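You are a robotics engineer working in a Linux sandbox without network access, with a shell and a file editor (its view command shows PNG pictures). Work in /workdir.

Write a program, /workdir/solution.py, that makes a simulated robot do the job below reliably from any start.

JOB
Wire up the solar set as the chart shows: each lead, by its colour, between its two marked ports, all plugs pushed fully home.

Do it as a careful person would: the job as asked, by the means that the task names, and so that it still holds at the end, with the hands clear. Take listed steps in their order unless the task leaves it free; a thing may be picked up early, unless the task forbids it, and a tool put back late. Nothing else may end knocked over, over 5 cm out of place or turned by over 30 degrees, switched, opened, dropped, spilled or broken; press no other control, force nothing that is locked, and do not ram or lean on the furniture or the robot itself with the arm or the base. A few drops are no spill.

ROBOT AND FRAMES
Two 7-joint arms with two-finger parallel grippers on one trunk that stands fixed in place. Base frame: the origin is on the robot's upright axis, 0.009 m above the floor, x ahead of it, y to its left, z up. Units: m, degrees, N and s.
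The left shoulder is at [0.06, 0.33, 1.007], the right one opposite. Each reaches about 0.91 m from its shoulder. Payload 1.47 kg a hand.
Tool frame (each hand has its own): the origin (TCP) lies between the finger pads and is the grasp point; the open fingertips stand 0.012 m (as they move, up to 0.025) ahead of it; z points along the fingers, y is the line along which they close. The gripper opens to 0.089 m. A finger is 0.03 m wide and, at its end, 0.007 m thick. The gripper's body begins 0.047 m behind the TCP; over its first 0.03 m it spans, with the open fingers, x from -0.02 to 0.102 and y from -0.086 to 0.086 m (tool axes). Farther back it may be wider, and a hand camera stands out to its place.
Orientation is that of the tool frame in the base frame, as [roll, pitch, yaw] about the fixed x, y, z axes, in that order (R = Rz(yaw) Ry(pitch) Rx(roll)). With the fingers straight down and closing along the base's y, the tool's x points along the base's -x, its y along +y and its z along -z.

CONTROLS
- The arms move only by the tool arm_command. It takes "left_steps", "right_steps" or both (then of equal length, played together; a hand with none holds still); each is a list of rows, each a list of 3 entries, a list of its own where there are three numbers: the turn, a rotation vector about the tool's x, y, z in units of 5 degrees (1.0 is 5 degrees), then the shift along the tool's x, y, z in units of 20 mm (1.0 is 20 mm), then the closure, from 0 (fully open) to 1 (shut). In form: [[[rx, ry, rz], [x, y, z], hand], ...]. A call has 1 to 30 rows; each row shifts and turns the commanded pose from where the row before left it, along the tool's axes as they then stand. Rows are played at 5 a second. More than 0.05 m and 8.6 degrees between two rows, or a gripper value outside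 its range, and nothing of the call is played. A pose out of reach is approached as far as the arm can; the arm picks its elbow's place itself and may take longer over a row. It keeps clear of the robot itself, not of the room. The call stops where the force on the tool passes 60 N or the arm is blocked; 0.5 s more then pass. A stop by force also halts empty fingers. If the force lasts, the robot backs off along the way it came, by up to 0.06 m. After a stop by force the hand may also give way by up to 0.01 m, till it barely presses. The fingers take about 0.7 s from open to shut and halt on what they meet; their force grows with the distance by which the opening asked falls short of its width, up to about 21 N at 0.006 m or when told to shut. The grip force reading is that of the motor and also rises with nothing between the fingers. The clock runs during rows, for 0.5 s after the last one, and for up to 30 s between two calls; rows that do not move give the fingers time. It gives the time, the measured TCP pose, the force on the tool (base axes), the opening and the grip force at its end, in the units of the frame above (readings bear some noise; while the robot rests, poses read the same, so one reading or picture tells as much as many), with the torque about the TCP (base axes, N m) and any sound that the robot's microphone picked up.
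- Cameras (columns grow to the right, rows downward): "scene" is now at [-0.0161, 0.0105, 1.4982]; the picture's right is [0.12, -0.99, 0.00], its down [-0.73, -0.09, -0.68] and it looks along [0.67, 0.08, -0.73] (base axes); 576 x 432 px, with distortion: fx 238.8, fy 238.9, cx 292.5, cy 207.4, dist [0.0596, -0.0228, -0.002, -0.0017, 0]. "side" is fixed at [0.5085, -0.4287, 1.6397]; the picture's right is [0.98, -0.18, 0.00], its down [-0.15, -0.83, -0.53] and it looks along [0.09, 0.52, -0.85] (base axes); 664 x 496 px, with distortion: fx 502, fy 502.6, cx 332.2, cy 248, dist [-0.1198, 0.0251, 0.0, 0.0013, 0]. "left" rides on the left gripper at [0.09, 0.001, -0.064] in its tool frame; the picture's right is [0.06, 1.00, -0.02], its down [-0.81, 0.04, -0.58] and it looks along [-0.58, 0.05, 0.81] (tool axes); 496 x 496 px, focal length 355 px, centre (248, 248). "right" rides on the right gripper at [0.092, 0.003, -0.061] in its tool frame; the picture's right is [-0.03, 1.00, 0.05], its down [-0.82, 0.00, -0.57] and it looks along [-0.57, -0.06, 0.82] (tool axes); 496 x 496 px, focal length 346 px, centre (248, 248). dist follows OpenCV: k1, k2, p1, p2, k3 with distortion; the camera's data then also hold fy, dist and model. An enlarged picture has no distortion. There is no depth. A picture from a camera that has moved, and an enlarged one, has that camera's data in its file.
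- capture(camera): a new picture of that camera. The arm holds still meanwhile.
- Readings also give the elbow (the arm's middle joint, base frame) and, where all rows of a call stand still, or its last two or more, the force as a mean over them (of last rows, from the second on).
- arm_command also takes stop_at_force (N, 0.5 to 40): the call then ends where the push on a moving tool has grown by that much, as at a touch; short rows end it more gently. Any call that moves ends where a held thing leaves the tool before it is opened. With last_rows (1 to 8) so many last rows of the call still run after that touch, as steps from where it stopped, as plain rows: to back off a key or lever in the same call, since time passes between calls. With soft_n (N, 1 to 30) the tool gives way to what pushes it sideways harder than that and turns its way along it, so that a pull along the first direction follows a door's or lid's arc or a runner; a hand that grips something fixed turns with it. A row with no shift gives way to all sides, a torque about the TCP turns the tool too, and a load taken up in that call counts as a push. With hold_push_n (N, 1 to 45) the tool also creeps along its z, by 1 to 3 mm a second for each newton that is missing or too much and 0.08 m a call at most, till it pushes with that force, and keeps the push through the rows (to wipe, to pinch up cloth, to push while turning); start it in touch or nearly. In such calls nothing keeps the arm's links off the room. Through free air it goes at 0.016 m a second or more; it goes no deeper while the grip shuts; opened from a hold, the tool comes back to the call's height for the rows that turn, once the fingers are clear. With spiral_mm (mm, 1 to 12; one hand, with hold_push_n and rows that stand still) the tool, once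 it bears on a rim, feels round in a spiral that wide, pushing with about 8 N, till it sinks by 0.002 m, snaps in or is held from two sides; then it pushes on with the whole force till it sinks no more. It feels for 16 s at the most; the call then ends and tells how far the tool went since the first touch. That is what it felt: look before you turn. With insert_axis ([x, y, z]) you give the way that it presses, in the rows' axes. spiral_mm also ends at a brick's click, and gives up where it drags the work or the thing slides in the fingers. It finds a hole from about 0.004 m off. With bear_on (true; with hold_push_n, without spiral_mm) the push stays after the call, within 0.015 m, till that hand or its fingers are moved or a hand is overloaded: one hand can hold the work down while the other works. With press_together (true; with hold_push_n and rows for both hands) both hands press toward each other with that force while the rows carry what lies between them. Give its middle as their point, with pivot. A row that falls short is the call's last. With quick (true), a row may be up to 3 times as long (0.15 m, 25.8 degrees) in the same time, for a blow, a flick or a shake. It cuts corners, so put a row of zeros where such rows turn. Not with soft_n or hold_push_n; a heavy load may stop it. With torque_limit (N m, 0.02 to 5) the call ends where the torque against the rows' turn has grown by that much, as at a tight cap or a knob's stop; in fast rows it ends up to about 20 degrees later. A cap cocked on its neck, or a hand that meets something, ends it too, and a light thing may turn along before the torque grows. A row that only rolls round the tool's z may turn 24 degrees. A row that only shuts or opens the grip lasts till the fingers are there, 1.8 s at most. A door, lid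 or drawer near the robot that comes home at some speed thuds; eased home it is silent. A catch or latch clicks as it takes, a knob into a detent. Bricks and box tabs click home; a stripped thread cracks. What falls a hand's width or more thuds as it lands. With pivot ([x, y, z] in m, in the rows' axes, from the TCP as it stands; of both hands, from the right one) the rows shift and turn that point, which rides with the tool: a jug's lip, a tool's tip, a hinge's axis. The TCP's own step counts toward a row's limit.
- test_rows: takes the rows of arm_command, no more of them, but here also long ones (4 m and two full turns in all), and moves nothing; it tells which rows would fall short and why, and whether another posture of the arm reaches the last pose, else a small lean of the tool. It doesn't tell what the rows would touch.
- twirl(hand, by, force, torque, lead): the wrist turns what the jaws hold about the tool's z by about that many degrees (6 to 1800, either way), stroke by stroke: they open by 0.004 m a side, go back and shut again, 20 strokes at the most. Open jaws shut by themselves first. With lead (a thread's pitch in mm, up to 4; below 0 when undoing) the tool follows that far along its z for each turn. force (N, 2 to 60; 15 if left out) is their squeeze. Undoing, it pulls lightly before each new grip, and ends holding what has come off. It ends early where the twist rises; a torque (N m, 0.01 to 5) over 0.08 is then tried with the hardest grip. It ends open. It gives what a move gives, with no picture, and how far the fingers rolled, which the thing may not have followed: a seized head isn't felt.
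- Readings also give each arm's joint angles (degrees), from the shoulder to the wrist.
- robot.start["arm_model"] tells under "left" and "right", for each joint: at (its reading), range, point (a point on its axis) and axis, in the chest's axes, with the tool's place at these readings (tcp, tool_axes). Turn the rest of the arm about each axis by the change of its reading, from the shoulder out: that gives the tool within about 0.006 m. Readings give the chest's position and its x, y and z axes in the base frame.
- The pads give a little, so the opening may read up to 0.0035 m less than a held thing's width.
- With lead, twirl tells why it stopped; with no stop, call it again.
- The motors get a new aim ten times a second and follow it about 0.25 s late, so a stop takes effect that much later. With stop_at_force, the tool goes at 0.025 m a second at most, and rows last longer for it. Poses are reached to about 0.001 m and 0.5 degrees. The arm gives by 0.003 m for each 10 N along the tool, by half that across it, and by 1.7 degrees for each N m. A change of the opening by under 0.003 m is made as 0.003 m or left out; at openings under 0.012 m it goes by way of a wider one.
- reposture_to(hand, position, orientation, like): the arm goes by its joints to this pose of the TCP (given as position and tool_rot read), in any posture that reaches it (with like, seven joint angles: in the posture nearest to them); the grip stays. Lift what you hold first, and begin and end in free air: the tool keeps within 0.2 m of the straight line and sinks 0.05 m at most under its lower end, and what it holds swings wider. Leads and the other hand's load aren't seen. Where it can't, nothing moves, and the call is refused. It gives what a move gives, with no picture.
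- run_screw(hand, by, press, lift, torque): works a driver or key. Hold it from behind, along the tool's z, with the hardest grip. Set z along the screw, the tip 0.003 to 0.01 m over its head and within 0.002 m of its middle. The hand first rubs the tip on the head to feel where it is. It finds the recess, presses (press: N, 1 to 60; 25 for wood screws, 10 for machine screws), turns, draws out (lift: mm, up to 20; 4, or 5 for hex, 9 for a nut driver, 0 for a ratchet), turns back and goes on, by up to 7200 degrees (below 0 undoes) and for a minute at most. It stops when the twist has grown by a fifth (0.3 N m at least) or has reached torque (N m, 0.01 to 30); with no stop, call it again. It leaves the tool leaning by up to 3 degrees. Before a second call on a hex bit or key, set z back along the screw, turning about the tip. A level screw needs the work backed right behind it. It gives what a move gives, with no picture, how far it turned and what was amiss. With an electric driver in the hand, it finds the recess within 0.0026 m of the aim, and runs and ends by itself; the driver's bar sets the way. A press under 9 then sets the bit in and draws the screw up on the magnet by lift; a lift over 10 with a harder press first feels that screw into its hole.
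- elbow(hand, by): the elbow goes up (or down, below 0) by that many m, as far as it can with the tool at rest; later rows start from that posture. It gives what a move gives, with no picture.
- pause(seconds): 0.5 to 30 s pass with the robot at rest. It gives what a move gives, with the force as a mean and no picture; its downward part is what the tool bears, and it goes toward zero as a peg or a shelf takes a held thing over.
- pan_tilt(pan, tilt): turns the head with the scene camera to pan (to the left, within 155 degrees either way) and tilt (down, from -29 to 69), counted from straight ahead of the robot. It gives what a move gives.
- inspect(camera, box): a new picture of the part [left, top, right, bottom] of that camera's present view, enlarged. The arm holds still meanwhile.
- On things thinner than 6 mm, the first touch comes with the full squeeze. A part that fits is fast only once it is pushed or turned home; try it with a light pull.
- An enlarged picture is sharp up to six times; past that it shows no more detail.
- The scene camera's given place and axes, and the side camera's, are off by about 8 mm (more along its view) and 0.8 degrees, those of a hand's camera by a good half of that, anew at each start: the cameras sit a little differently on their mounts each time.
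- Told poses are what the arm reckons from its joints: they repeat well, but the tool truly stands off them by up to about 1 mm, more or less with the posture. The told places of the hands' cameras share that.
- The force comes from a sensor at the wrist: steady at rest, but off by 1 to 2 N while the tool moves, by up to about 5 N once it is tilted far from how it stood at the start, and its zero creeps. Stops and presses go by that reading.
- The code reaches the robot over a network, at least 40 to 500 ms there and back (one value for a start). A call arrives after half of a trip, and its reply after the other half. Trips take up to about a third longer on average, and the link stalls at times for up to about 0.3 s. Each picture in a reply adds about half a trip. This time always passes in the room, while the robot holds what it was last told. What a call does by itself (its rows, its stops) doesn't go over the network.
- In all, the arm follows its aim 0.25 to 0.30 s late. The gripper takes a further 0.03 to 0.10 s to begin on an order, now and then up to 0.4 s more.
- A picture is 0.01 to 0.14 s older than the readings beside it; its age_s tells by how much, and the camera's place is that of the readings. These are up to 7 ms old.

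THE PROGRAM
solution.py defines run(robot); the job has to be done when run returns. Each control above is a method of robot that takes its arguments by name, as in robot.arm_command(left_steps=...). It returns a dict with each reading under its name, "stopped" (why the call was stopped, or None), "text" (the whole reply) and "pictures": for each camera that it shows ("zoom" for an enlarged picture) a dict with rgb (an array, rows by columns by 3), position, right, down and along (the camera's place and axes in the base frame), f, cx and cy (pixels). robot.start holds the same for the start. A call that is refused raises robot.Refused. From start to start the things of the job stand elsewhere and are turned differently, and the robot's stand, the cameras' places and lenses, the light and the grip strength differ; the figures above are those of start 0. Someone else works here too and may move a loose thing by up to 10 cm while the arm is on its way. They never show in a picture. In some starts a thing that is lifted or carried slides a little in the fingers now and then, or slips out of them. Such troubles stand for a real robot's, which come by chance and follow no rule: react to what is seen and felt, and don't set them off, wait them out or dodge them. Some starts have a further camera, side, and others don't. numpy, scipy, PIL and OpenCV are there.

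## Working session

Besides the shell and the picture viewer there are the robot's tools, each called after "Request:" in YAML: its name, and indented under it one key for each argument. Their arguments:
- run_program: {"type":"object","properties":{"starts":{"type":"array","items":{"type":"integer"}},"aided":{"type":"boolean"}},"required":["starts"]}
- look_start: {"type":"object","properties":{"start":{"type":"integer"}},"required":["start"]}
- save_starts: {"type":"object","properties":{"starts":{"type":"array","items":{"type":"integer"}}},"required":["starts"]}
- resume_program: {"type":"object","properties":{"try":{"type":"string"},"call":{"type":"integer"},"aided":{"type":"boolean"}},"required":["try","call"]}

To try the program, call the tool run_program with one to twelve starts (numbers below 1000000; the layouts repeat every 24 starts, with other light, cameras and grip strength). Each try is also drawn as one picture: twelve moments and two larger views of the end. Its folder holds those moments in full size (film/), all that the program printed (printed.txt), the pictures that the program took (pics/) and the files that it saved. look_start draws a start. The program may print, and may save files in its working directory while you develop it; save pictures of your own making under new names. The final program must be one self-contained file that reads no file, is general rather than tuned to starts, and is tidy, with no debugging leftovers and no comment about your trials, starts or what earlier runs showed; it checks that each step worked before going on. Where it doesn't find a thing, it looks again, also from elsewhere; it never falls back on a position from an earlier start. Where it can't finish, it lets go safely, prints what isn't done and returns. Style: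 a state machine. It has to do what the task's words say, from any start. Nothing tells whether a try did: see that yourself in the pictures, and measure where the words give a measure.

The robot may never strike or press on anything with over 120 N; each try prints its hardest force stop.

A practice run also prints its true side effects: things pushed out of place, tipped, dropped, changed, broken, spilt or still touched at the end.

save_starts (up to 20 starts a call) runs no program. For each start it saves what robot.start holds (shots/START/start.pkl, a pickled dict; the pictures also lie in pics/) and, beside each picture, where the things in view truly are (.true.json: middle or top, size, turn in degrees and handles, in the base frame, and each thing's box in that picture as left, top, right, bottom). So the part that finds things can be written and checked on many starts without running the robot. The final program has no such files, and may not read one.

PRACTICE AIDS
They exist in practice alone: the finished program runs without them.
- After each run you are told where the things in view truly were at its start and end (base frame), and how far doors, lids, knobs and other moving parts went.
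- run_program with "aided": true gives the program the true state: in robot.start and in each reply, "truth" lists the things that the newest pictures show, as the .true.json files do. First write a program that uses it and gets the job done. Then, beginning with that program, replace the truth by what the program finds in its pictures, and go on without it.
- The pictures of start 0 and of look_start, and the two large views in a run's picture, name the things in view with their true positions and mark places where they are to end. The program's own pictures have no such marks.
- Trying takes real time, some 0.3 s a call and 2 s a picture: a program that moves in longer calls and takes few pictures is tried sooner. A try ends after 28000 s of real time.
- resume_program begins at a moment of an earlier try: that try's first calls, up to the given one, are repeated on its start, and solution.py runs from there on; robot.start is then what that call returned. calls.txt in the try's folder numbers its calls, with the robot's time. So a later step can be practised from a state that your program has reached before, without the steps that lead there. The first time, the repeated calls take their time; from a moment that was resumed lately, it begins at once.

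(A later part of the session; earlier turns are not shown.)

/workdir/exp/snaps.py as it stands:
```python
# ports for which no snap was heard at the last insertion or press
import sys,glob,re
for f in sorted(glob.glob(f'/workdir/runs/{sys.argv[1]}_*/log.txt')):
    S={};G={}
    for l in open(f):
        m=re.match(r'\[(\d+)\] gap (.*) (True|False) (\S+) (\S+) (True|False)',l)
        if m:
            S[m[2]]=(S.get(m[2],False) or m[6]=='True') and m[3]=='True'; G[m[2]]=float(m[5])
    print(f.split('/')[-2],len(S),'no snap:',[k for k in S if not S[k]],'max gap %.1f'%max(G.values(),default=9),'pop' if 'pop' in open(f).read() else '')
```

Request:
run_program:
  starts: [156,157,158,159,160,161,162,163,164,165,166,167]

```text
start 156: the program ran to its end; ended at 1473 s after 1088 calls; force stops 0; side effects: none; picture: runs/063_start156/film.png
truly, at the start (base frame, m): yellow lead middle [0.622, 0.076, 0.743]; yellow plug middle [0.645, 0.215, 0.745], turned 2.0 degrees; yellow plug middle [0.61, -0.068, 0.745], turned 179.0 degrees; red lead middle [0.662, 0.075, 0.743]; red plug middle [0.709, 0.212, 0.745], turned -16.0 degrees; red plug middle [0.626, -0.067, 0.745], turned 171.0 degrees; blue lead middle [0.597, -0.109, 0.742]; blue plug middle [0.566, 0.175, 0.745], turned 5.0 degrees; blue plug middle [0.613, -0.395, 0.745], turned -177.0 degrees; green lead middle [0.587, -0.359, 0.742]; green plug middle [0.599, -0.16, 0.745], turned -6.0 degrees; green plug middle [0.527, -0.545, 0.745], turned 141.0 degrees; black lead middle [0.632, -0.399, 0.742]; black plug middle [0.655, -0.251, 0.744], turned -9.0 degrees; black plug middle [0.609, -0.548, 0.744], turned 171.0 degrees
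truly, at the end (base frame, m): yellow lead middle [0.656, 0.145, 0.769]; yellow plug middle [0.738, 0.201, 0.779], turned -98.0 degrees; yellow plug middle [0.717, 0.062, 0.779], turned -98.0 degrees; red lead middle [0.625, -0.026, 0.769]; red plug middle [0.708, 0.003, 0.779], turned -98.0 degrees; red plug middle [0.695, -0.09, 0.779], turned -98.0 degrees; blue lead middle [0.561, -0.323, 0.758]; blue plug middle [0.687, -0.14, 0.779], turned -98.0 degrees; blue plug middle [0.627, -0.546, 0.779], turned -99.0 degrees; green lead middle [0.576, -0.305, 0.763]; green plug middle [0.68, -0.191, 0.779], turned -98.0 degrees; green plug middle [0.643, -0.437, 0.779], turned -99.0 degrees; black lead middle [0.586, -0.282, 0.764]; black plug middle [0.672, -0.241, 0.778], turned -99.0 degrees; black plug middle [0.654, -0.338, 0.78], turned -98.0 degrees

start 157: the program ran to its end; ended at 1529 s after 1229 calls; force stops 0; side effects: none; picture: runs/063_start157/film.png
truly, at the start (base frame, m): yellow lead middle [0.659, 0.239, 0.734]; yellow plug middle [0.738, 0.349, 0.737], turned -60.0 degrees; yellow plug middle [0.637, 0.105, 0.736], turned -176.0 degrees; red lead middle [0.68, 0.134, 0.734]; red plug middle [0.718, 0.268, 0.736], turned -29.0 degrees; red plug middle [0.7, -0.006, 0.736], turned -158.0 degrees; blue lead middle [0.589, -0.072, 0.735]; blue plug middle [0.589, 0.208, 0.736], turned -1.0 degrees; blue plug middle [0.529, -0.341, 0.736], turned 157.0 degrees; green lead middle [0.588, -0.169, 0.734]; green plug middle [0.626, 0.02, 0.737], turned -36.0 degrees; green plug middle [0.58, -0.362, 0.736], turned 171.0 degrees; black lead middle [0.642, -0.246, 0.733]; black plug middle [0.693, -0.11, 0.735], turned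 -23.0 degrees; black plug middle [0.626, -0.387, 0.735], turned -174.0 degrees
truly, at the end (base frame, m): yellow lead middle [0.668, 0.289, 0.757]; yellow plug middle [0.748, 0.357, 0.768], turned -97.0 degrees; yellow plug middle [0.729, 0.216, 0.768], turned -96.0 degrees; red lead middle [0.642, 0.125, 0.759]; red plug middle [0.722, 0.161, 0.768], turned -97.0 degrees; red plug middle [0.713, 0.062, 0.768], turned -97.0 degrees; blue lead middle [0.581, -0.176, 0.745]; blue plug middle [0.707, 0.014, 0.768], turned -97.0 degrees; blue plug middle [0.657, -0.392, 0.768], turned -97.0 degrees; green lead middle [0.603, -0.156, 0.753]; green plug middle [0.701, -0.034, 0.768], turned -96.0 degrees; green plug middle [0.671, -0.283, 0.768], turned -97.0 degrees; black lead middle [0.626, -0.124, 0.758]; black plug middle [0.696, -0.082, 0.768], turned -96.0 degrees; black plug middle [0.68, -0.184, 0.768], turned -96.0 degrees

start 158: the program ran to its end; ended at 1670 s after 1144 calls; force stops 0; side effects: none; picture: runs/063_start158/film.png
truly, at the start (base frame, m): yellow lead middle [0.512, 0.447, 0.741]; yellow plug middle [0.433, 0.569, 0.744], turned 29.0 degrees; yellow plug middle [0.581, 0.322, 0.744], turned -172.0 degrees; red lead middle [0.595, 0.422, 0.741]; red plug middle [0.567, 0.565, 0.744], turned 11.0 degrees; red plug middle [0.622, 0.279, 0.744], turned -170.0 degrees; blue lead middle [0.618, 0.195, 0.741]; blue plug middle [0.596, 0.48, 0.745], turned 3.0 degrees; blue plug middle [0.642, -0.089, 0.744], turned -175.0 degrees; green lead middle [0.635, 0.003, 0.743]; green plug middle [0.594, 0.174, 0.745], turned 54.0 degrees; green plug middle [0.594, -0.186, 0.744], turned 174.0 degrees; black lead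 middle [0.667, 0.061, 0.741]; black plug middle [0.639, 0.208, 0.743], turned 13.0 degrees; black plug middle [0.709, -0.081, 0.742], turned -158.0 degrees
truly, at the end (base frame, m): yellow lead middle [0.558, 0.5, 0.768]; yellow plug middle [0.62, 0.568, 0.777], turned -81.0 degrees; yellow plug middle [0.64, 0.43, 0.777], turned -83.0 degrees; red lead middle [0.579, 0.325, 0.768]; red plug middle [0.65, 0.371, 0.777], turned -81.0 degrees; red plug middle [0.665, 0.278, 0.777], turned -81.0 degrees; blue lead middle [0.608, 0.001, 0.753]; blue plug middle [0.672, 0.228, 0.777], turned -81.0 degrees; blue plug middle [0.734, -0.178, 0.777], turned -82.0 degrees; green lead middle [0.616, 0.047, 0.757]; green plug middle [0.68, 0.177, 0.777], turned -80.0 degrees; green plug middle [0.717, -0.069, 0.777], turned -82.0 degrees; black lead middle [0.618, 0.061, 0.761]; black plug middle [0.687, 0.127, 0.777], turned -82.0 degrees; black plug middle [0.701, 0.029, 0.777], turned -81.0 degrees

start 159: the program ran to its end; ended at 1425 s after 1188 calls; force stops 0; side effects: none; picture: runs/063_start159/film.png
truly, at the start (base frame, m): yellow lead middle [0.465, 0.474, 0.736]; yellow plug middle [0.505, 0.586, 0.738], turned -25.0 degrees; yellow plug middle [0.502, 0.347, 0.738], turned -156.0 degrees; red lead middle [0.588, 0.497, 0.737]; red plug middle [0.516, 0.618, 0.738], turned 35.0 degrees; red plug middle [0.635, 0.365, 0.738], turned -168.0 degrees; blue lead middle [0.598, 0.263, 0.735]; blue plug middle [0.609, 0.548, 0.738], turned -3.0 degrees; blue plug middle [0.57, -0.016, 0.738], turned 150.0 degrees; green lead middle [0.61, 0.045, 0.736]; green plug middle [0.594, 0.244, 0.738], turned 10.0 degrees; green plug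 middle [0.617, -0.155, 0.738], turned -179.0 degrees; black lead middle [0.679, 0.025, 0.735]; black plug middle [0.647, 0.17, 0.737], turned 8.0 degrees; black plug middle [0.687, -0.123, 0.737], turned 174.0 degrees
truly, at the end (base frame, m): yellow lead middle [0.549, 0.52, 0.761]; yellow plug middle [0.605, 0.594, 0.77], turned -78.0 degrees; yellow plug middle [0.631, 0.455, 0.77], turned -79.0 degrees; red lead middle [0.588, 0.321, 0.759]; red plug middle [0.643, 0.4, 0.769], turned -78.0 degrees; red plug middle [0.665, 0.303, 0.77], turned -78.0 degrees; blue lead middle [0.644, 0.076, 0.759]; blue plug middle [0.675, 0.256, 0.77], turned -79.0 degrees; blue plug middle [0.756, -0.145, 0.77], turned -78.0 degrees; green lead middle [0.629, 0.067, 0.751]; green plug middle [0.685, 0.208, 0.77], turned -78.0 degrees; green plug middle [0.734, -0.038, 0.77], turned -79.0 degrees; black lead middle [0.625, 0.088, 0.762]; black plug middle [0.694, 0.162, 0.77], turned -79.0 degrees; black plug middle [0.708, 0.059, 0.772], turned -78.0 degrees

start 160: the program ran to its end; ended at 2109 s after 1806 calls; force stops 0; side effects: none; picture: runs/063_start160/film.png
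truly, at the start (base frame, m): yellow lead middle [0.684, 0.126, 0.741]; yellow plug middle [0.699, 0.27, 0.744], turned -6.0 degrees; yellow plug middle [0.669, -0.019, 0.744], turned 174.0 degrees; red lead middle [0.586, 0.079, 0.743]; red plug middle [0.655, 0.191, 0.744], turned -47.0 degrees; red plug middle [0.576, -0.059, 0.744], turned -172.0 degrees; blue lead middle [0.614, -0.01, 0.741]; blue plug middle [0.556, 0.263, 0.744], turned 26.0 degrees; blue plug middle [0.592, -0.286, 0.744], turned 160.0 degrees; green lead middle [0.529, -0.308, 0.741]; green plug middle [0.575, -0.113, 0.744], turned -13.0 degrees; green plug middle [0.483, -0.503, 0.744], turned 167.0 degrees; black lead middle [0.637, -0.26, 0.741]; black plug middle [0.656, -0.112, 0.742], turned -11.0 degrees; black plug middle [0.616, -0.403, 0.743], turned 147.0 degrees
truly, at the end (base frame, m): yellow lead middle [0.64, 0.222, 0.767]; yellow plug middle [0.713, 0.273, 0.777], turned -96.0 degrees; yellow plug middle [0.698, 0.133, 0.777], turned -96.0 degrees; red lead middle [0.633, 0.07, 0.774]; red plug middle [0.692, 0.075, 0.777], turned -96.0 degrees; red plug middle [0.683, -0.018, 0.777], turned -98.0 degrees; blue lead middle [0.564, -0.257, 0.756]; blue plug middle [0.679, -0.07, 0.777], turned -96.0 degrees; blue plug middle [0.637, -0.478, 0.777], turned -96.0 degrees; green lead middle [0.576, -0.239, 0.759]; green plug middle [0.673, -0.12, 0.777], turned -95.0 degrees; green plug middle [0.648, -0.368, 0.777], turned -97.0 degrees; black lead middle [0.582, -0.22, 0.771]; black plug middle [0.668, -0.17, 0.777], turned -97.0 degrees; black plug middle [0.652, -0.267, 0.781], turned -100.0 degrees

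start 161: the program ran to its end; ended at 2202 s after 1711 calls; force stops 0; side effects: none; picture: runs/063_start161/film.png
truly, at the start (base frame, m): yellow lead middle [0.566, 0.349, 0.744]; yellow plug middle [0.622, 0.481, 0.747], turned -30.0 degrees; yellow plug middle [0.559, 0.207, 0.747], turned -167.0 degrees; red lead middle [0.621, 0.3, 0.744]; red plug middle [0.678, 0.433, 0.747], turned -27.0 degrees; red plug middle [0.581, 0.16, 0.747], turned 166.0 degrees; blue lead middle [0.664, -0.05, 0.744]; blue plug middle [0.656, 0.229, 0.747], turned 3.0 degrees; blue plug middle [0.574, -0.286, 0.747], turned 121.0 degrees; green lead middle [0.641, -0.168, 0.743]; green plug middle [0.565, 0.009, 0.747], turned 36.0 degrees; green plug middle [0.681, -0.362, 0.747], turned -168.0 degrees; black lead middle [0.649, -0.092, 0.745]; black plug middle [0.709, 0.042, 0.745], turned -14.0 degrees; black plug middle [0.58, -0.219, 0.746], turned 180.0 degrees
truly, at the end (base frame, m): yellow lead middle [0.628, 0.294, 0.764]; yellow plug middle [0.611, 0.265, 0.748], turned 13.0 degrees; yellow plug middle [0.721, 0.303, 0.779], turned -90.0 degrees; red lead middle [0.675, 0.242, 0.78]; red plug middle [0.718, 0.247, 0.779], turned -96.0 degrees; red plug middle [0.714, 0.152, 0.78], turned -96.0 degrees; blue lead middle [0.606, -0.094, 0.757]; blue plug middle [0.712, 0.1, 0.779], turned -93.0 degrees; blue plug middle [0.689, -0.309, 0.779], turned -93.0 degrees; green lead middle [0.618, -0.075, 0.761]; green plug middle [0.709, 0.05, 0.779], turned -93.0 degrees; green plug middle [0.695, -0.199, 0.779], turned -93.0 degrees; black lead middle [0.621, -0.044, 0.768]; black plug middle [0.706, 0.0, 0.779], turned -94.0 degrees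; black plug middle [0.693, -0.1, 0.784], turned -92.0 degrees
Not done: no plug is home in SOLAR PANEL OUT

start 162: the program ran to its end; ended at 1440 s after 955 calls; force stops 0; side effects: none; picture: runs/063_start162/film.png
truly, at the start (base frame, m): yellow lead middle [0.606, -0.201, 0.751]; yellow plug middle [0.714, -0.104, 0.753], turned -47.0 degrees; yellow plug middle [0.488, -0.284, 0.753], turned 118.0 degrees; red lead middle [0.629, -0.256, 0.751]; red plug middle [0.744, -0.199, 0.753], turned -29.0 degrees; red plug middle [0.5, -0.31, 0.753], turned 123.0 degrees; blue lead middle [0.462, -0.492, 0.75]; blue plug middle [0.659, -0.285, 0.753], turned -44.0 degrees; blue plug middle [0.263, -0.697, 0.753], turned 136.0 degrees; green lead middle [0.288, -0.489, 0.75]; green plug middle [0.414, -0.336, 0.753], turned -51.0 degrees; green plug middle [0.14, -0.621, 0.753], turned 118.0 degrees; black lead middle [0.398, -0.522, 0.75]; black plug middle [0.495, -0.411, 0.752], turned -32.0 degrees; black plug middle [0.284, -0.617, 0.752], turned 127.0 degrees
truly, at the end (base frame, m): yellow lead middle [0.653, -0.207, 0.778]; yellow plug middle [0.754, -0.208, 0.786], turned -133.0 degrees; yellow plug middle [0.656, -0.309, 0.786], turned -133.0 degrees; red lead middle [0.536, -0.328, 0.773]; red plug middle [0.617, -0.352, 0.786], turned -133.0 degrees; red plug middle [0.552, -0.422, 0.786], turned -133.0 degrees; blue lead middle [0.303, -0.538, 0.763]; blue plug middle [0.517, -0.459, 0.786], turned -133.0 degrees; blue plug middle [0.236, -0.757, 0.786], turned -133.0 degrees; green lead middle [0.333, -0.532, 0.766]; green plug middle [0.483, -0.495, 0.786], turned -133.0 degrees; green plug middle [0.311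, -0.677, 0.786], turned -133.0 degrees; black lead middle [0.353, -0.517, 0.778]; black plug middle [0.449, -0.532, 0.786], turned -133.0 degrees; black plug middle [0.379, -0.603, 0.786], turned -133.0 degrees

start 163: the program ran to its end; ended at 1124 s after 909 calls; force stops 0; side effects: none; picture: runs/063_start163/film.png
truly, at the start (base frame, m): yellow lead middle [0.269, 0.559, 0.749]; yellow plug middle [0.173, 0.665, 0.751], turned 52.0 degrees; yellow plug middle [0.32, 0.428, 0.751], turned -168.0 degrees; red lead middle [0.428, 0.522, 0.749]; red plug middle [0.32, 0.608, 0.751], turned 67.0 degrees; red plug middle [0.545, 0.44, 0.751], turned -132.0 degrees; blue lead middle [0.49, 0.258, 0.748]; blue plug middle [0.321, 0.482, 0.751], turned 27.0 degrees; blue plug middle [0.669, 0.043, 0.751], turned -124.0 degrees; green lead middle [0.656, 0.181, 0.748]; green plug middle [0.514, 0.323, 0.751], turned 45.0 degrees; green plug middle [0.798, 0.039, 0.751], turned -135.0 degrees; black lead middle [0.651, 0.192, 0.751]; black plug middle [0.586, 0.319, 0.75], turned 17.0 degrees; black plug middle [0.767, 0.136, 0.75], turned -87.0 degrees
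truly, at the end (base frame, m): yellow lead middle [0.315, 0.588, 0.776]; yellow plug middle [0.324, 0.688, 0.784], turned -48.0 degrees; yellow plug middle [0.417, 0.581, 0.784], turned -48.0 degrees; red lead middle [0.427, 0.457, 0.772]; red plug middle [0.456, 0.538, 0.784], turned -47.0 degrees; red plug middle [0.521, 0.467, 0.784], turned -48.0 degrees; blue lead middle [0.611, 0.211, 0.761]; blue plug middle [0.554, 0.43, 0.784], turned -48.0 degrees; blue plug middle [0.826, 0.123, 0.784], turned -48.0 degrees; green lead middle [0.609, 0.242, 0.765]; green plug middle [0.587, 0.393, 0.784], turned -48.0 degrees; green plug middle [0.753, 0.205, 0.784], turned -48.0 degrees; black lead middle [0.597, 0.261, 0.774]; black plug middle [0.62, 0.356, 0.784], turned -48.0 degrees; black plug middle [0.685, 0.279, 0.783], turned -48.0 degrees

start 164: the program ran to its end; ended at 1251 s after 1048 calls; force stops 0; side effects: none; picture: runs/063_start164/film.png
truly, at the start (base frame, m): yellow lead middle [0.577, 0.388, 0.747]; yellow plug middle [0.589, 0.532, 0.749], turned -4.0 degrees; yellow plug middle [0.566, 0.255, 0.75], turned -169.0 degrees; red lead middle [0.618, 0.425, 0.744]; red plug middle [0.645, 0.563, 0.747], turned -8.0 degrees; red plug middle [0.645, 0.287, 0.747], turned -159.0 degrees; blue lead middle [0.618, 0.059, 0.744]; blue plug middle [0.611, 0.339, 0.747], turned 9.0 degrees; blue plug middle [0.703, -0.207, 0.747], turned -150.0 degrees; green lead middle [0.57, -0.02, 0.744]; green plug middle [0.575, 0.175, 0.747], turned -33.0 degrees; green plug middle [0.573, -0.22, 0.747], turned 169.0 degrees; black lead middle [0.673, 0.005, 0.745]; black plug middle [0.616, 0.137, 0.746], turned 55.0 degrees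; black plug middle [0.721, -0.136, 0.746], turned -164.0 degrees
truly, at the end (base frame, m): yellow lead middle [0.621, 0.476, 0.777]; yellow plug middle [0.683, 0.54, 0.782], turned 0.0 degrees; yellow plug middle [0.694, 0.401, 0.781], turned -88.0 degrees; red lead middle [0.624, 0.294, 0.769]; red plug middle [0.699, 0.341, 0.781], turned -86.0 degrees; red plug middle [0.706, 0.248, 0.781], turned -85.0 degrees; blue lead middle [0.626, -0.015, 0.755]; blue plug middle [0.71, 0.197, 0.78], turned -86.0 degrees; blue plug middle [0.742, -0.213, 0.781], turned -86.0 degrees; green lead middle [0.639, 0.008, 0.762]; green plug middle [0.714, 0.145, 0.781], turned -85.0 degrees; green plug middle [0.733, -0.103, 0.78], turned -86.0 degrees; black lead middle [0.641, 0.043, 0.777]; black plug middle [0.718, 0.094, 0.781], turned -85.0 degrees; black plug middle [0.722, -0.004, 0.783], turned -85.0 degrees

start 165: the program ran to its end; ended at 1534 s after 1289 calls; force stops 0; side effects: none; picture: runs/063_start165/film.png
truly, at the start (base frame, m): yellow lead middle [0.702, 0.134, 0.746]; yellow plug middle [0.702, 0.275, 0.748], turned 4.0 degrees; yellow plug middle [0.652, 0.011, 0.749], turned 149.0 degrees; red lead middle [0.698, 0.209, 0.748]; red plug middle [0.685, 0.343, 0.748], turned 39.0 degrees; red plug middle [0.641, 0.08, 0.748], turned 138.0 degrees; blue lead middle [0.586, 0.056, 0.746]; blue plug middle [0.566, 0.341, 0.748], turned 4.0 degrees; blue plug middle [0.611, -0.227, 0.748], turned -176.0 degrees; green lead middle [0.586, -0.091, 0.746]; green plug middle [0.593, 0.107, 0.749], turned 5.0 degrees; green plug middle [0.585, -0.287, 0.748], turned -168.0 degrees; black lead middle [0.66, -0.23, 0.745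]; black plug middle [0.638, -0.086, 0.747], turned 28.0 degrees; black plug middle [0.666, -0.375, 0.747], turned 157.0 degrees
truly, at the end (base frame, m): yellow lead middle [0.642, 0.312, 0.771]; yellow plug middle [0.717, 0.377, 0.78], turned -93.0 degrees; yellow plug middle [0.708, 0.235, 0.78], turned -93.0 degrees; red lead middle [0.647, 0.135, 0.769]; red plug middle [0.705, 0.179, 0.78], turned -92.0 degrees; red plug middle [0.702, 0.08, 0.78], turned -92.0 degrees; blue lead middle [0.594, -0.164, 0.757]; blue plug middle [0.7, 0.031, 0.78], turned -93.0 degrees; blue plug middle [0.679, -0.377, 0.78], turned -93.0 degrees; green lead middle [0.608, -0.139, 0.761]; green plug middle [0.698, -0.018, 0.78], turned -92.0 degrees; green plug middle [0.685, -0.268, 0.78], turned -93.0 degrees; black lead middle [0.612, -0.116, 0.769]; black plug middle [0.695, -0.066, 0.78], turned -92.0 degrees; black plug middle [0.684, -0.167, 0.782], turned -94.0 degrees

start 166: the program ran to its end; ended at 1044 s after 926 calls; force stops 0; side effects: none; picture: runs/063_start166/film.png
truly, at the start (base frame, m): yellow lead middle [0.612, -0.176, 0.736]; yellow plug middle [0.725, -0.11, 0.739], turned -46.0 degrees; yellow plug middle [0.549, -0.293, 0.739], turned 168.0 degrees; red lead middle [0.644, -0.229, 0.736]; red plug middle [0.756, -0.184, 0.74], turned -71.0 degrees; red plug middle [0.575, -0.344, 0.739], turned 159.0 degrees; blue lead middle [0.422, -0.339, 0.736]; blue plug middle [0.596, -0.112, 0.739], turned -38.0 degrees; blue plug middle [0.235, -0.555, 0.739], turned 140.0 degrees; green lead middle [0.364, -0.553, 0.737]; green plug middle [0.459, -0.384, 0.739], turned 0.0 degrees; green plug middle [0.219,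 -0.688, 0.739], turned 112.0 degrees; black lead middle [0.378, -0.574, 0.736]; black plug middle [0.435, -0.444, 0.737], turned -25.0 degrees; black plug middle [0.328, -0.692, 0.737], turned 126.0 degrees
truly, at the end (base frame, m): yellow lead middle [0.679, -0.136, 0.761]; yellow plug middle [0.777, -0.13, 0.773], turned -128.0 degrees; yellow plug middle [0.689, -0.239, 0.773], turned -129.0 degrees; red lead middle [0.574, -0.262, 0.768]; red plug middle [0.652, -0.286, 0.773], turned -129.0 degrees; red plug middle [0.594, -0.358, 0.773], turned -129.0 degrees; blue lead middle [0.353, -0.494, 0.748]; blue plug middle [0.561, -0.398, 0.773], turned -129.0 degrees; blue plug middle [0.304, -0.718, 0.773], turned -129.0 degrees; green lead middle [0.385, -0.484, 0.752]; green plug middle [0.529, -0.438, 0.773], turned -129.0 degrees; green plug middle [0.373, -0.632, 0.773], turned -129.0 degrees; black lead middle [0.398, -0.482, 0.759]; black plug middle [0.496, -0.478, 0.772], turned -129.0 degrees; black plug middle [0.436, -0.555, 0.771], turned -129.0 degrees

start 167: the program ran to its end; ended at 1181 s after 964 calls; force stops 0; side effects: none; picture: runs/063_start167/film.png
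truly, at the start (base frame, m): yellow lead middle [0.69, 0.186, 0.737]; yellow plug middle [0.774, 0.305, 0.74], turned -33.0 degrees; yellow plug middle [0.594, 0.077, 0.74], turned 138.0 degrees; red lead middle [0.653, 0.103, 0.737]; red plug middle [0.731, 0.226, 0.74], turned -32.0 degrees; red plug middle [0.575, -0.021, 0.74], turned 148.0 degrees; blue lead middle [0.585, -0.145, 0.737]; blue plug middle [0.699, 0.085, 0.74], turned 31.0 degrees; blue plug middle [0.437, -0.361, 0.74], turned -172.0 degrees; green lead middle [0.55, -0.269, 0.738]; green plug middle [0.568, -0.074, 0.74], turned -12.0 degrees; green plug middle [0.526, -0.465, 0.74], turned 177.0 degrees; black lead middle [0.6, -0.308, 0.737]; black plug middle [0.64, -0.163, 0.739], turned -23.0 degrees; black plug middle [0.553, -0.45, 0.739], turned 157.0 degrees
truly, at the end (base frame, m): yellow lead middle [0.672, 0.193, 0.765]; yellow plug middle [0.76, 0.241, 0.773], turned -103.0 degrees; yellow plug middle [0.726, 0.105, 0.773], turned -104.0 degrees; red lead middle [0.628, 0.027, 0.763]; red plug middle [0.712, 0.047, 0.773], turned -104.0 degrees; red plug middle [0.691, -0.044, 0.773], turned -104.0 degrees; blue lead middle [0.541, -0.259, 0.749]; blue plug middle [0.679, -0.093, 0.774], turned -103.0 degrees; blue plug middle [0.582, -0.493, 0.774], turned -103.0 degrees; green lead middle [0.558, -0.247, 0.759]; green plug middle [0.667, -0.143, 0.774], turned -103.0 degrees; green plug middle [0.608, -0.386, 0.774], turned -104.0 degrees; black lead middle [0.563, -0.23, 0.765]; black plug middle [0.654, -0.193, 0.773], turned -104.0 degrees; black plug middle [0.63, -0.288, 0.774], turned -102.0 degrees
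```

```bash
cd /workdir && python3 tale.py 063 2>&1 | tail -80; grep BUG runs/063*/log.txt | head; ls runs | grep ^063
```

```text
156: 0dusb.bla 1drad.bla 2Tusb 3Trad 4Tcha!room 5dcha.red 6Tcha {m} 7Tout 8Tlan 9Tbat 10Tsol!room 11dsol.yel 12Tsol 13Tlam 14Tfan2 15Tfan PRESS PRESS
157: 0dcha.red 1dusb.bla 2Tout 3Tcha 4Tusb 5Trad!room 6drad.bla 7Trad!room 8drad.bla 9drad.bla!along 10drad.bla!along 11Trad!sit 12Trad PRESS 13Tlam 14Tlan 15Tfan2 16Tfan 17Tbat 18Tsol!room 19dsol.yel 20Tsol PRESS
158: 0Tsol 1dfan.blu 2dusb.P 3drad.bla 4Hout!along 5Tout 6Tcha 7Tusb 8Trad SEEK2 9dfan2.blu!missed 10Tlan 11Tlam!room 12dlam.P 13Tlam 14Tfan2 15Tfan!room 16dfan.blu 17Tbat!room {m} 18Tfan!room 19dbat.P^ 20Tfan!room 21Tbat ROCK 22Tfan {m}
159: 0dfan.blu 1dcha.red 2dfan2.blu 3dsol.yel 4dfan2.P 5dfan2.blu 6Tout 7Trad {slip}!along 8Tbat 9Tcha!room 10dcha.P^ 11Tcha!room 12Trad 13Tusb 14Tcha!room 15Tlan 16Tcha!room 17Tlam!room 18dlam.P^!missed 19dlam.P^ 20Tlam 21Tcha!room 22Tfan 23Tsol 24Tcha 25Tfan2
160: 0drad.bla 1dout.yel 2Tout 3Trad PRESS 4Tusb!room 5dusb.bla 6Tusb!room 7Tbat 8Tsol!room 9Tusb!room 10dsol.yel {m}!along {m} 11Tcha PRESS 12Tusb!room 13dsol.yel 14Tsol!room 15dsol.P^ 16Tsol!room 17Tusb!room 18dsol.P^!along 19dsol.yel 20Tusb!room 21Tsol!room 22dsol.P^ 23Tsol!room 24Tusb!room 25dusb.blu 26Tsol!room 27Tusb!room 28dusb.bla 29Tusb 30Tsol!room 31Tlam!room 32dlam.gre!missed 33dlam.P^ 34Tsol!room 35Tlam!room 36dlam.gre 37Tsol!room 38Tlan 39Tsol!room 40dsol.yel 41Tsol!room 42dsol.yel 43Tsol!room 44dsol.yel 45Tsol!room 46Tlam!room 47dlam.blu 48Tsol!room 49Tlam 50Tfan2 51Tfan 52Tsol!room 53dsol.yel 54Tsol PRESS
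161: 0dlan.gre 1drad.bla 2Tsol 3Trad 4Tusb!room 5dusb.P 6Tusb 7Tlam 8Tlan 9Tfan2 10Tfan 11Tcha 12Tbat 13Hout!along 14dout.yel 15Tout!width 16Tout ROCK ROCK ROCK rim PRESS 17Tout!sit 18Tout!sit 19Tout!sit 20dout.P 21Tout!room 22dout.P 23Tout!room 24dout.P 25Tout!room 26dout.P SEEK1 27Tout!room SEEK1 28dout.yel 29Tout!room SEEK1 30dout.P 31Tout!room SEEK1 32dout.P 33Tout!room SEEK1 34dout {m}.yel 35dout.yel!down 36dout.yel!missed 37dout!lost 38dout.P 39Tout!room 40dout.P
162: 0dusb.bla 1dfan2.blu 2dbat.red 3dfan!lost 4dfan.blu 5Tusb 6Trad 7Tlam 8Tlan 9Tfan2 10Tfan 11Tcha!room 12dcha.P 13Tcha 14Tsol 15Tbat!room 16dbat.red 17Tout 18Tbat
163: 0Tsol 1dfan2.blu 2dbat.P 3Tusb 4Trad PRESS 5Tlam 6Tlan 7Tout 8Tfan 9Tfan2 rim2 10Tcha 11Tbat ROCK ROCK ROCK
164: 0drad.bla 1Trad PRESS 2Tusb!room 3Tsol ROCK 4Tusb!room 5Tout 6dbat.red 7Tusb!room 8dusb.bla 9Tusb 10Tlan 11Tlam 12Tfan2 13Tfan 14Tcha 15Tbat PRESS {m}
165: 0dbat.P 1dsol.yel 2dusb.P 3drad.bla 4Trad 5Tusb 6Tlan 7Tbat 8dcha.red 9dcha.red 10Tcha!room 11Tout 12dcha.red 13dcha.red 14Tsol!room 15dcha.P 16Tsol ROCK 17Tcha rim 18Tcha!sit 19Tcha ROCK ROCK ROCK 20Tlam 21Tfan2!room 22dfan2.P 23Tfan2 24Tfan
166: 0dlam.P 1dbat.red 2drad.bla 3Tout 4Tcha 5Tbat 6Tsol 7Trad 8Tusb!room 9dusb.bla!missed 10dusb.P^ 11Tusb 12Tlam 13Tlan 14Tfan2 15Tfan
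167: {msg} 0dfan2.blu 1dout.yel 2drad.P 3dfan.P 4Tusb 5Trad 6Tlan 7Tlam 8Tcha!room 9Tbat 10Tout 11Tsol!room 12Tfan 13Tfan2 14Tsol 15Tcha
063_start156
063_start157
063_start158
063_start159
063_start160
063_start161
063_start162
063_start163
063_start164
063_start165
063_start166
063_start167
```

```bash
cd /workdir && python3 exp/snaps.py 063 2>&1 | tail -30; wc -l src/*
```

```text
063_start156 10 no snap: [] max gap 0.5 
063_start157 10 no snap: [] max gap 0.2 
063_start158 10 no snap: [] max gap 0.4 
063_start159 10 no snap: [] max gap 0.5 
063_start160 10 no snap: [] max gap 0.5 
063_start161 10 no snap: ['SOLAR PANEL OUT'] max gap 7.7 
063_start162 10 no snap: [] max gap 0.5 
063_start163 10 no snap: [] max gap 0.2 
063_start164 10 no snap: [] max gap 0.4 
063_start165 10 no snap: [] max gap 0.2 
063_start166 10 no snap: [] max gap 0.1 
063_start167 10 no snap: [] max gap 0.1 
   206 src/10_geometry.py
   300 src/20_robot.py
    40 src/30_row.py
   280 src/32_ports.py
   243 src/40_leads.py
   370 src/50_bench.py
   234 src/60_grips.py
   881 src/70_machine.py
   115 src/dbg.py
  2669 total
```

```bash
cd /workdir && ls runs/063_start161 | head -100 | tr '\n' ' '; grep -n "attempt\|^.*PICK\|TAKE" runs/063_start161/log.txt | tail -5; tail -150 runs/063_start161/log.txt | cut -c1-200 | head -5; wc -l runs/063_start161/log.txt
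```

```text
calls.txt d001_survey.jpg d002_near.jpg d003_survey.jpg d004_near.jpg d005_survey.jpg d006_near.jpg d007_near.jpg d008_survey.jpg d009_near.jpg d010_near.jpg d011_survey.jpg d012_near.jpg d013_survey.jpg d014_near.jpg d015_survey.jpg d016_near.jpg d017_near.jpg d018_survey.jpg d019_near.jpg d020_near.jpg d021_survey.jpg d022_near.jpg d023_near.jpg d024_survey.jpg d025_near.jpg d026_near.jpg d027_survey.jpg d028_near.jpg d029_near.jpg d030_survey.jpg d031_near.jpg d032_near.jpg d033_survey.jpg d034_near.jpg d035_near.jpg d036_survey.jpg d037_survey.jpg d038_near.jpg d039_survey.jpg d040_near.jpg d041_survey.jpg d042_near.jpg d043_near.jpg d044_near.jpg d045_survey.jpg d046_near.jpg d047_survey.jpg d048_near.jpg d049_survey.jpg d050_near.jpg d051_survey.jpg d052_near.jpg d053_survey.jpg d054_near.jpg d055_survey.jpg d056_near.jpg d057_survey.jpg d058_near.jpg d059_survey.jpg d060_near.jpg d061_survey.jpg d062_near.jpg d063_survey.jpg d064_near.jpg d065_survey.jpg d066_near.jpg d067_near.jpg d068_survey.jpg d069_near.jpg d070_near.jpg d071_survey.jpg d072_near.jpg d073_survey.jpg d074_near.jpg d075_near.jpg d076_survey.jpg d077_near.jpg d078_survey.jpg d079_near.jpg d080_near.jpg d081_survey.jpg d082_near.jpg d083_survey.jpg d084_near.jpg d085_near.jpg d086_survey.jpg d087_near.jpg d088_survey.jpg d089_near.jpg d090_survey.jpg d091_near.jpg d092_survey.jpg d093_near.jpg d094_survey.jpg d095_near.jpg d096_survey.jpg d097_near.jpg d098_survey.jpg d099_near.jpg [1713] choose [('yellow', 'OUT', 'l', 'yel', 12.0), ('yellow', 'OUT', 'l', 'yel', 13.5), ('yellow', 'OUT', 'l', 'P', 5.5)]
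[1713] >> seek_plug 
[1721] sought SOLAR PANEL OUT 1
[1721] >> choose 
[1721] choose [('yellow', 'OUT', 'l', 'P', 4.0), ('yellow', 'OUT', 'l', 'yel', 14.7), ('yellow', 'OUT', 'l', 'yel', 12.7)]
596 runs/063_start161/log.txt
```

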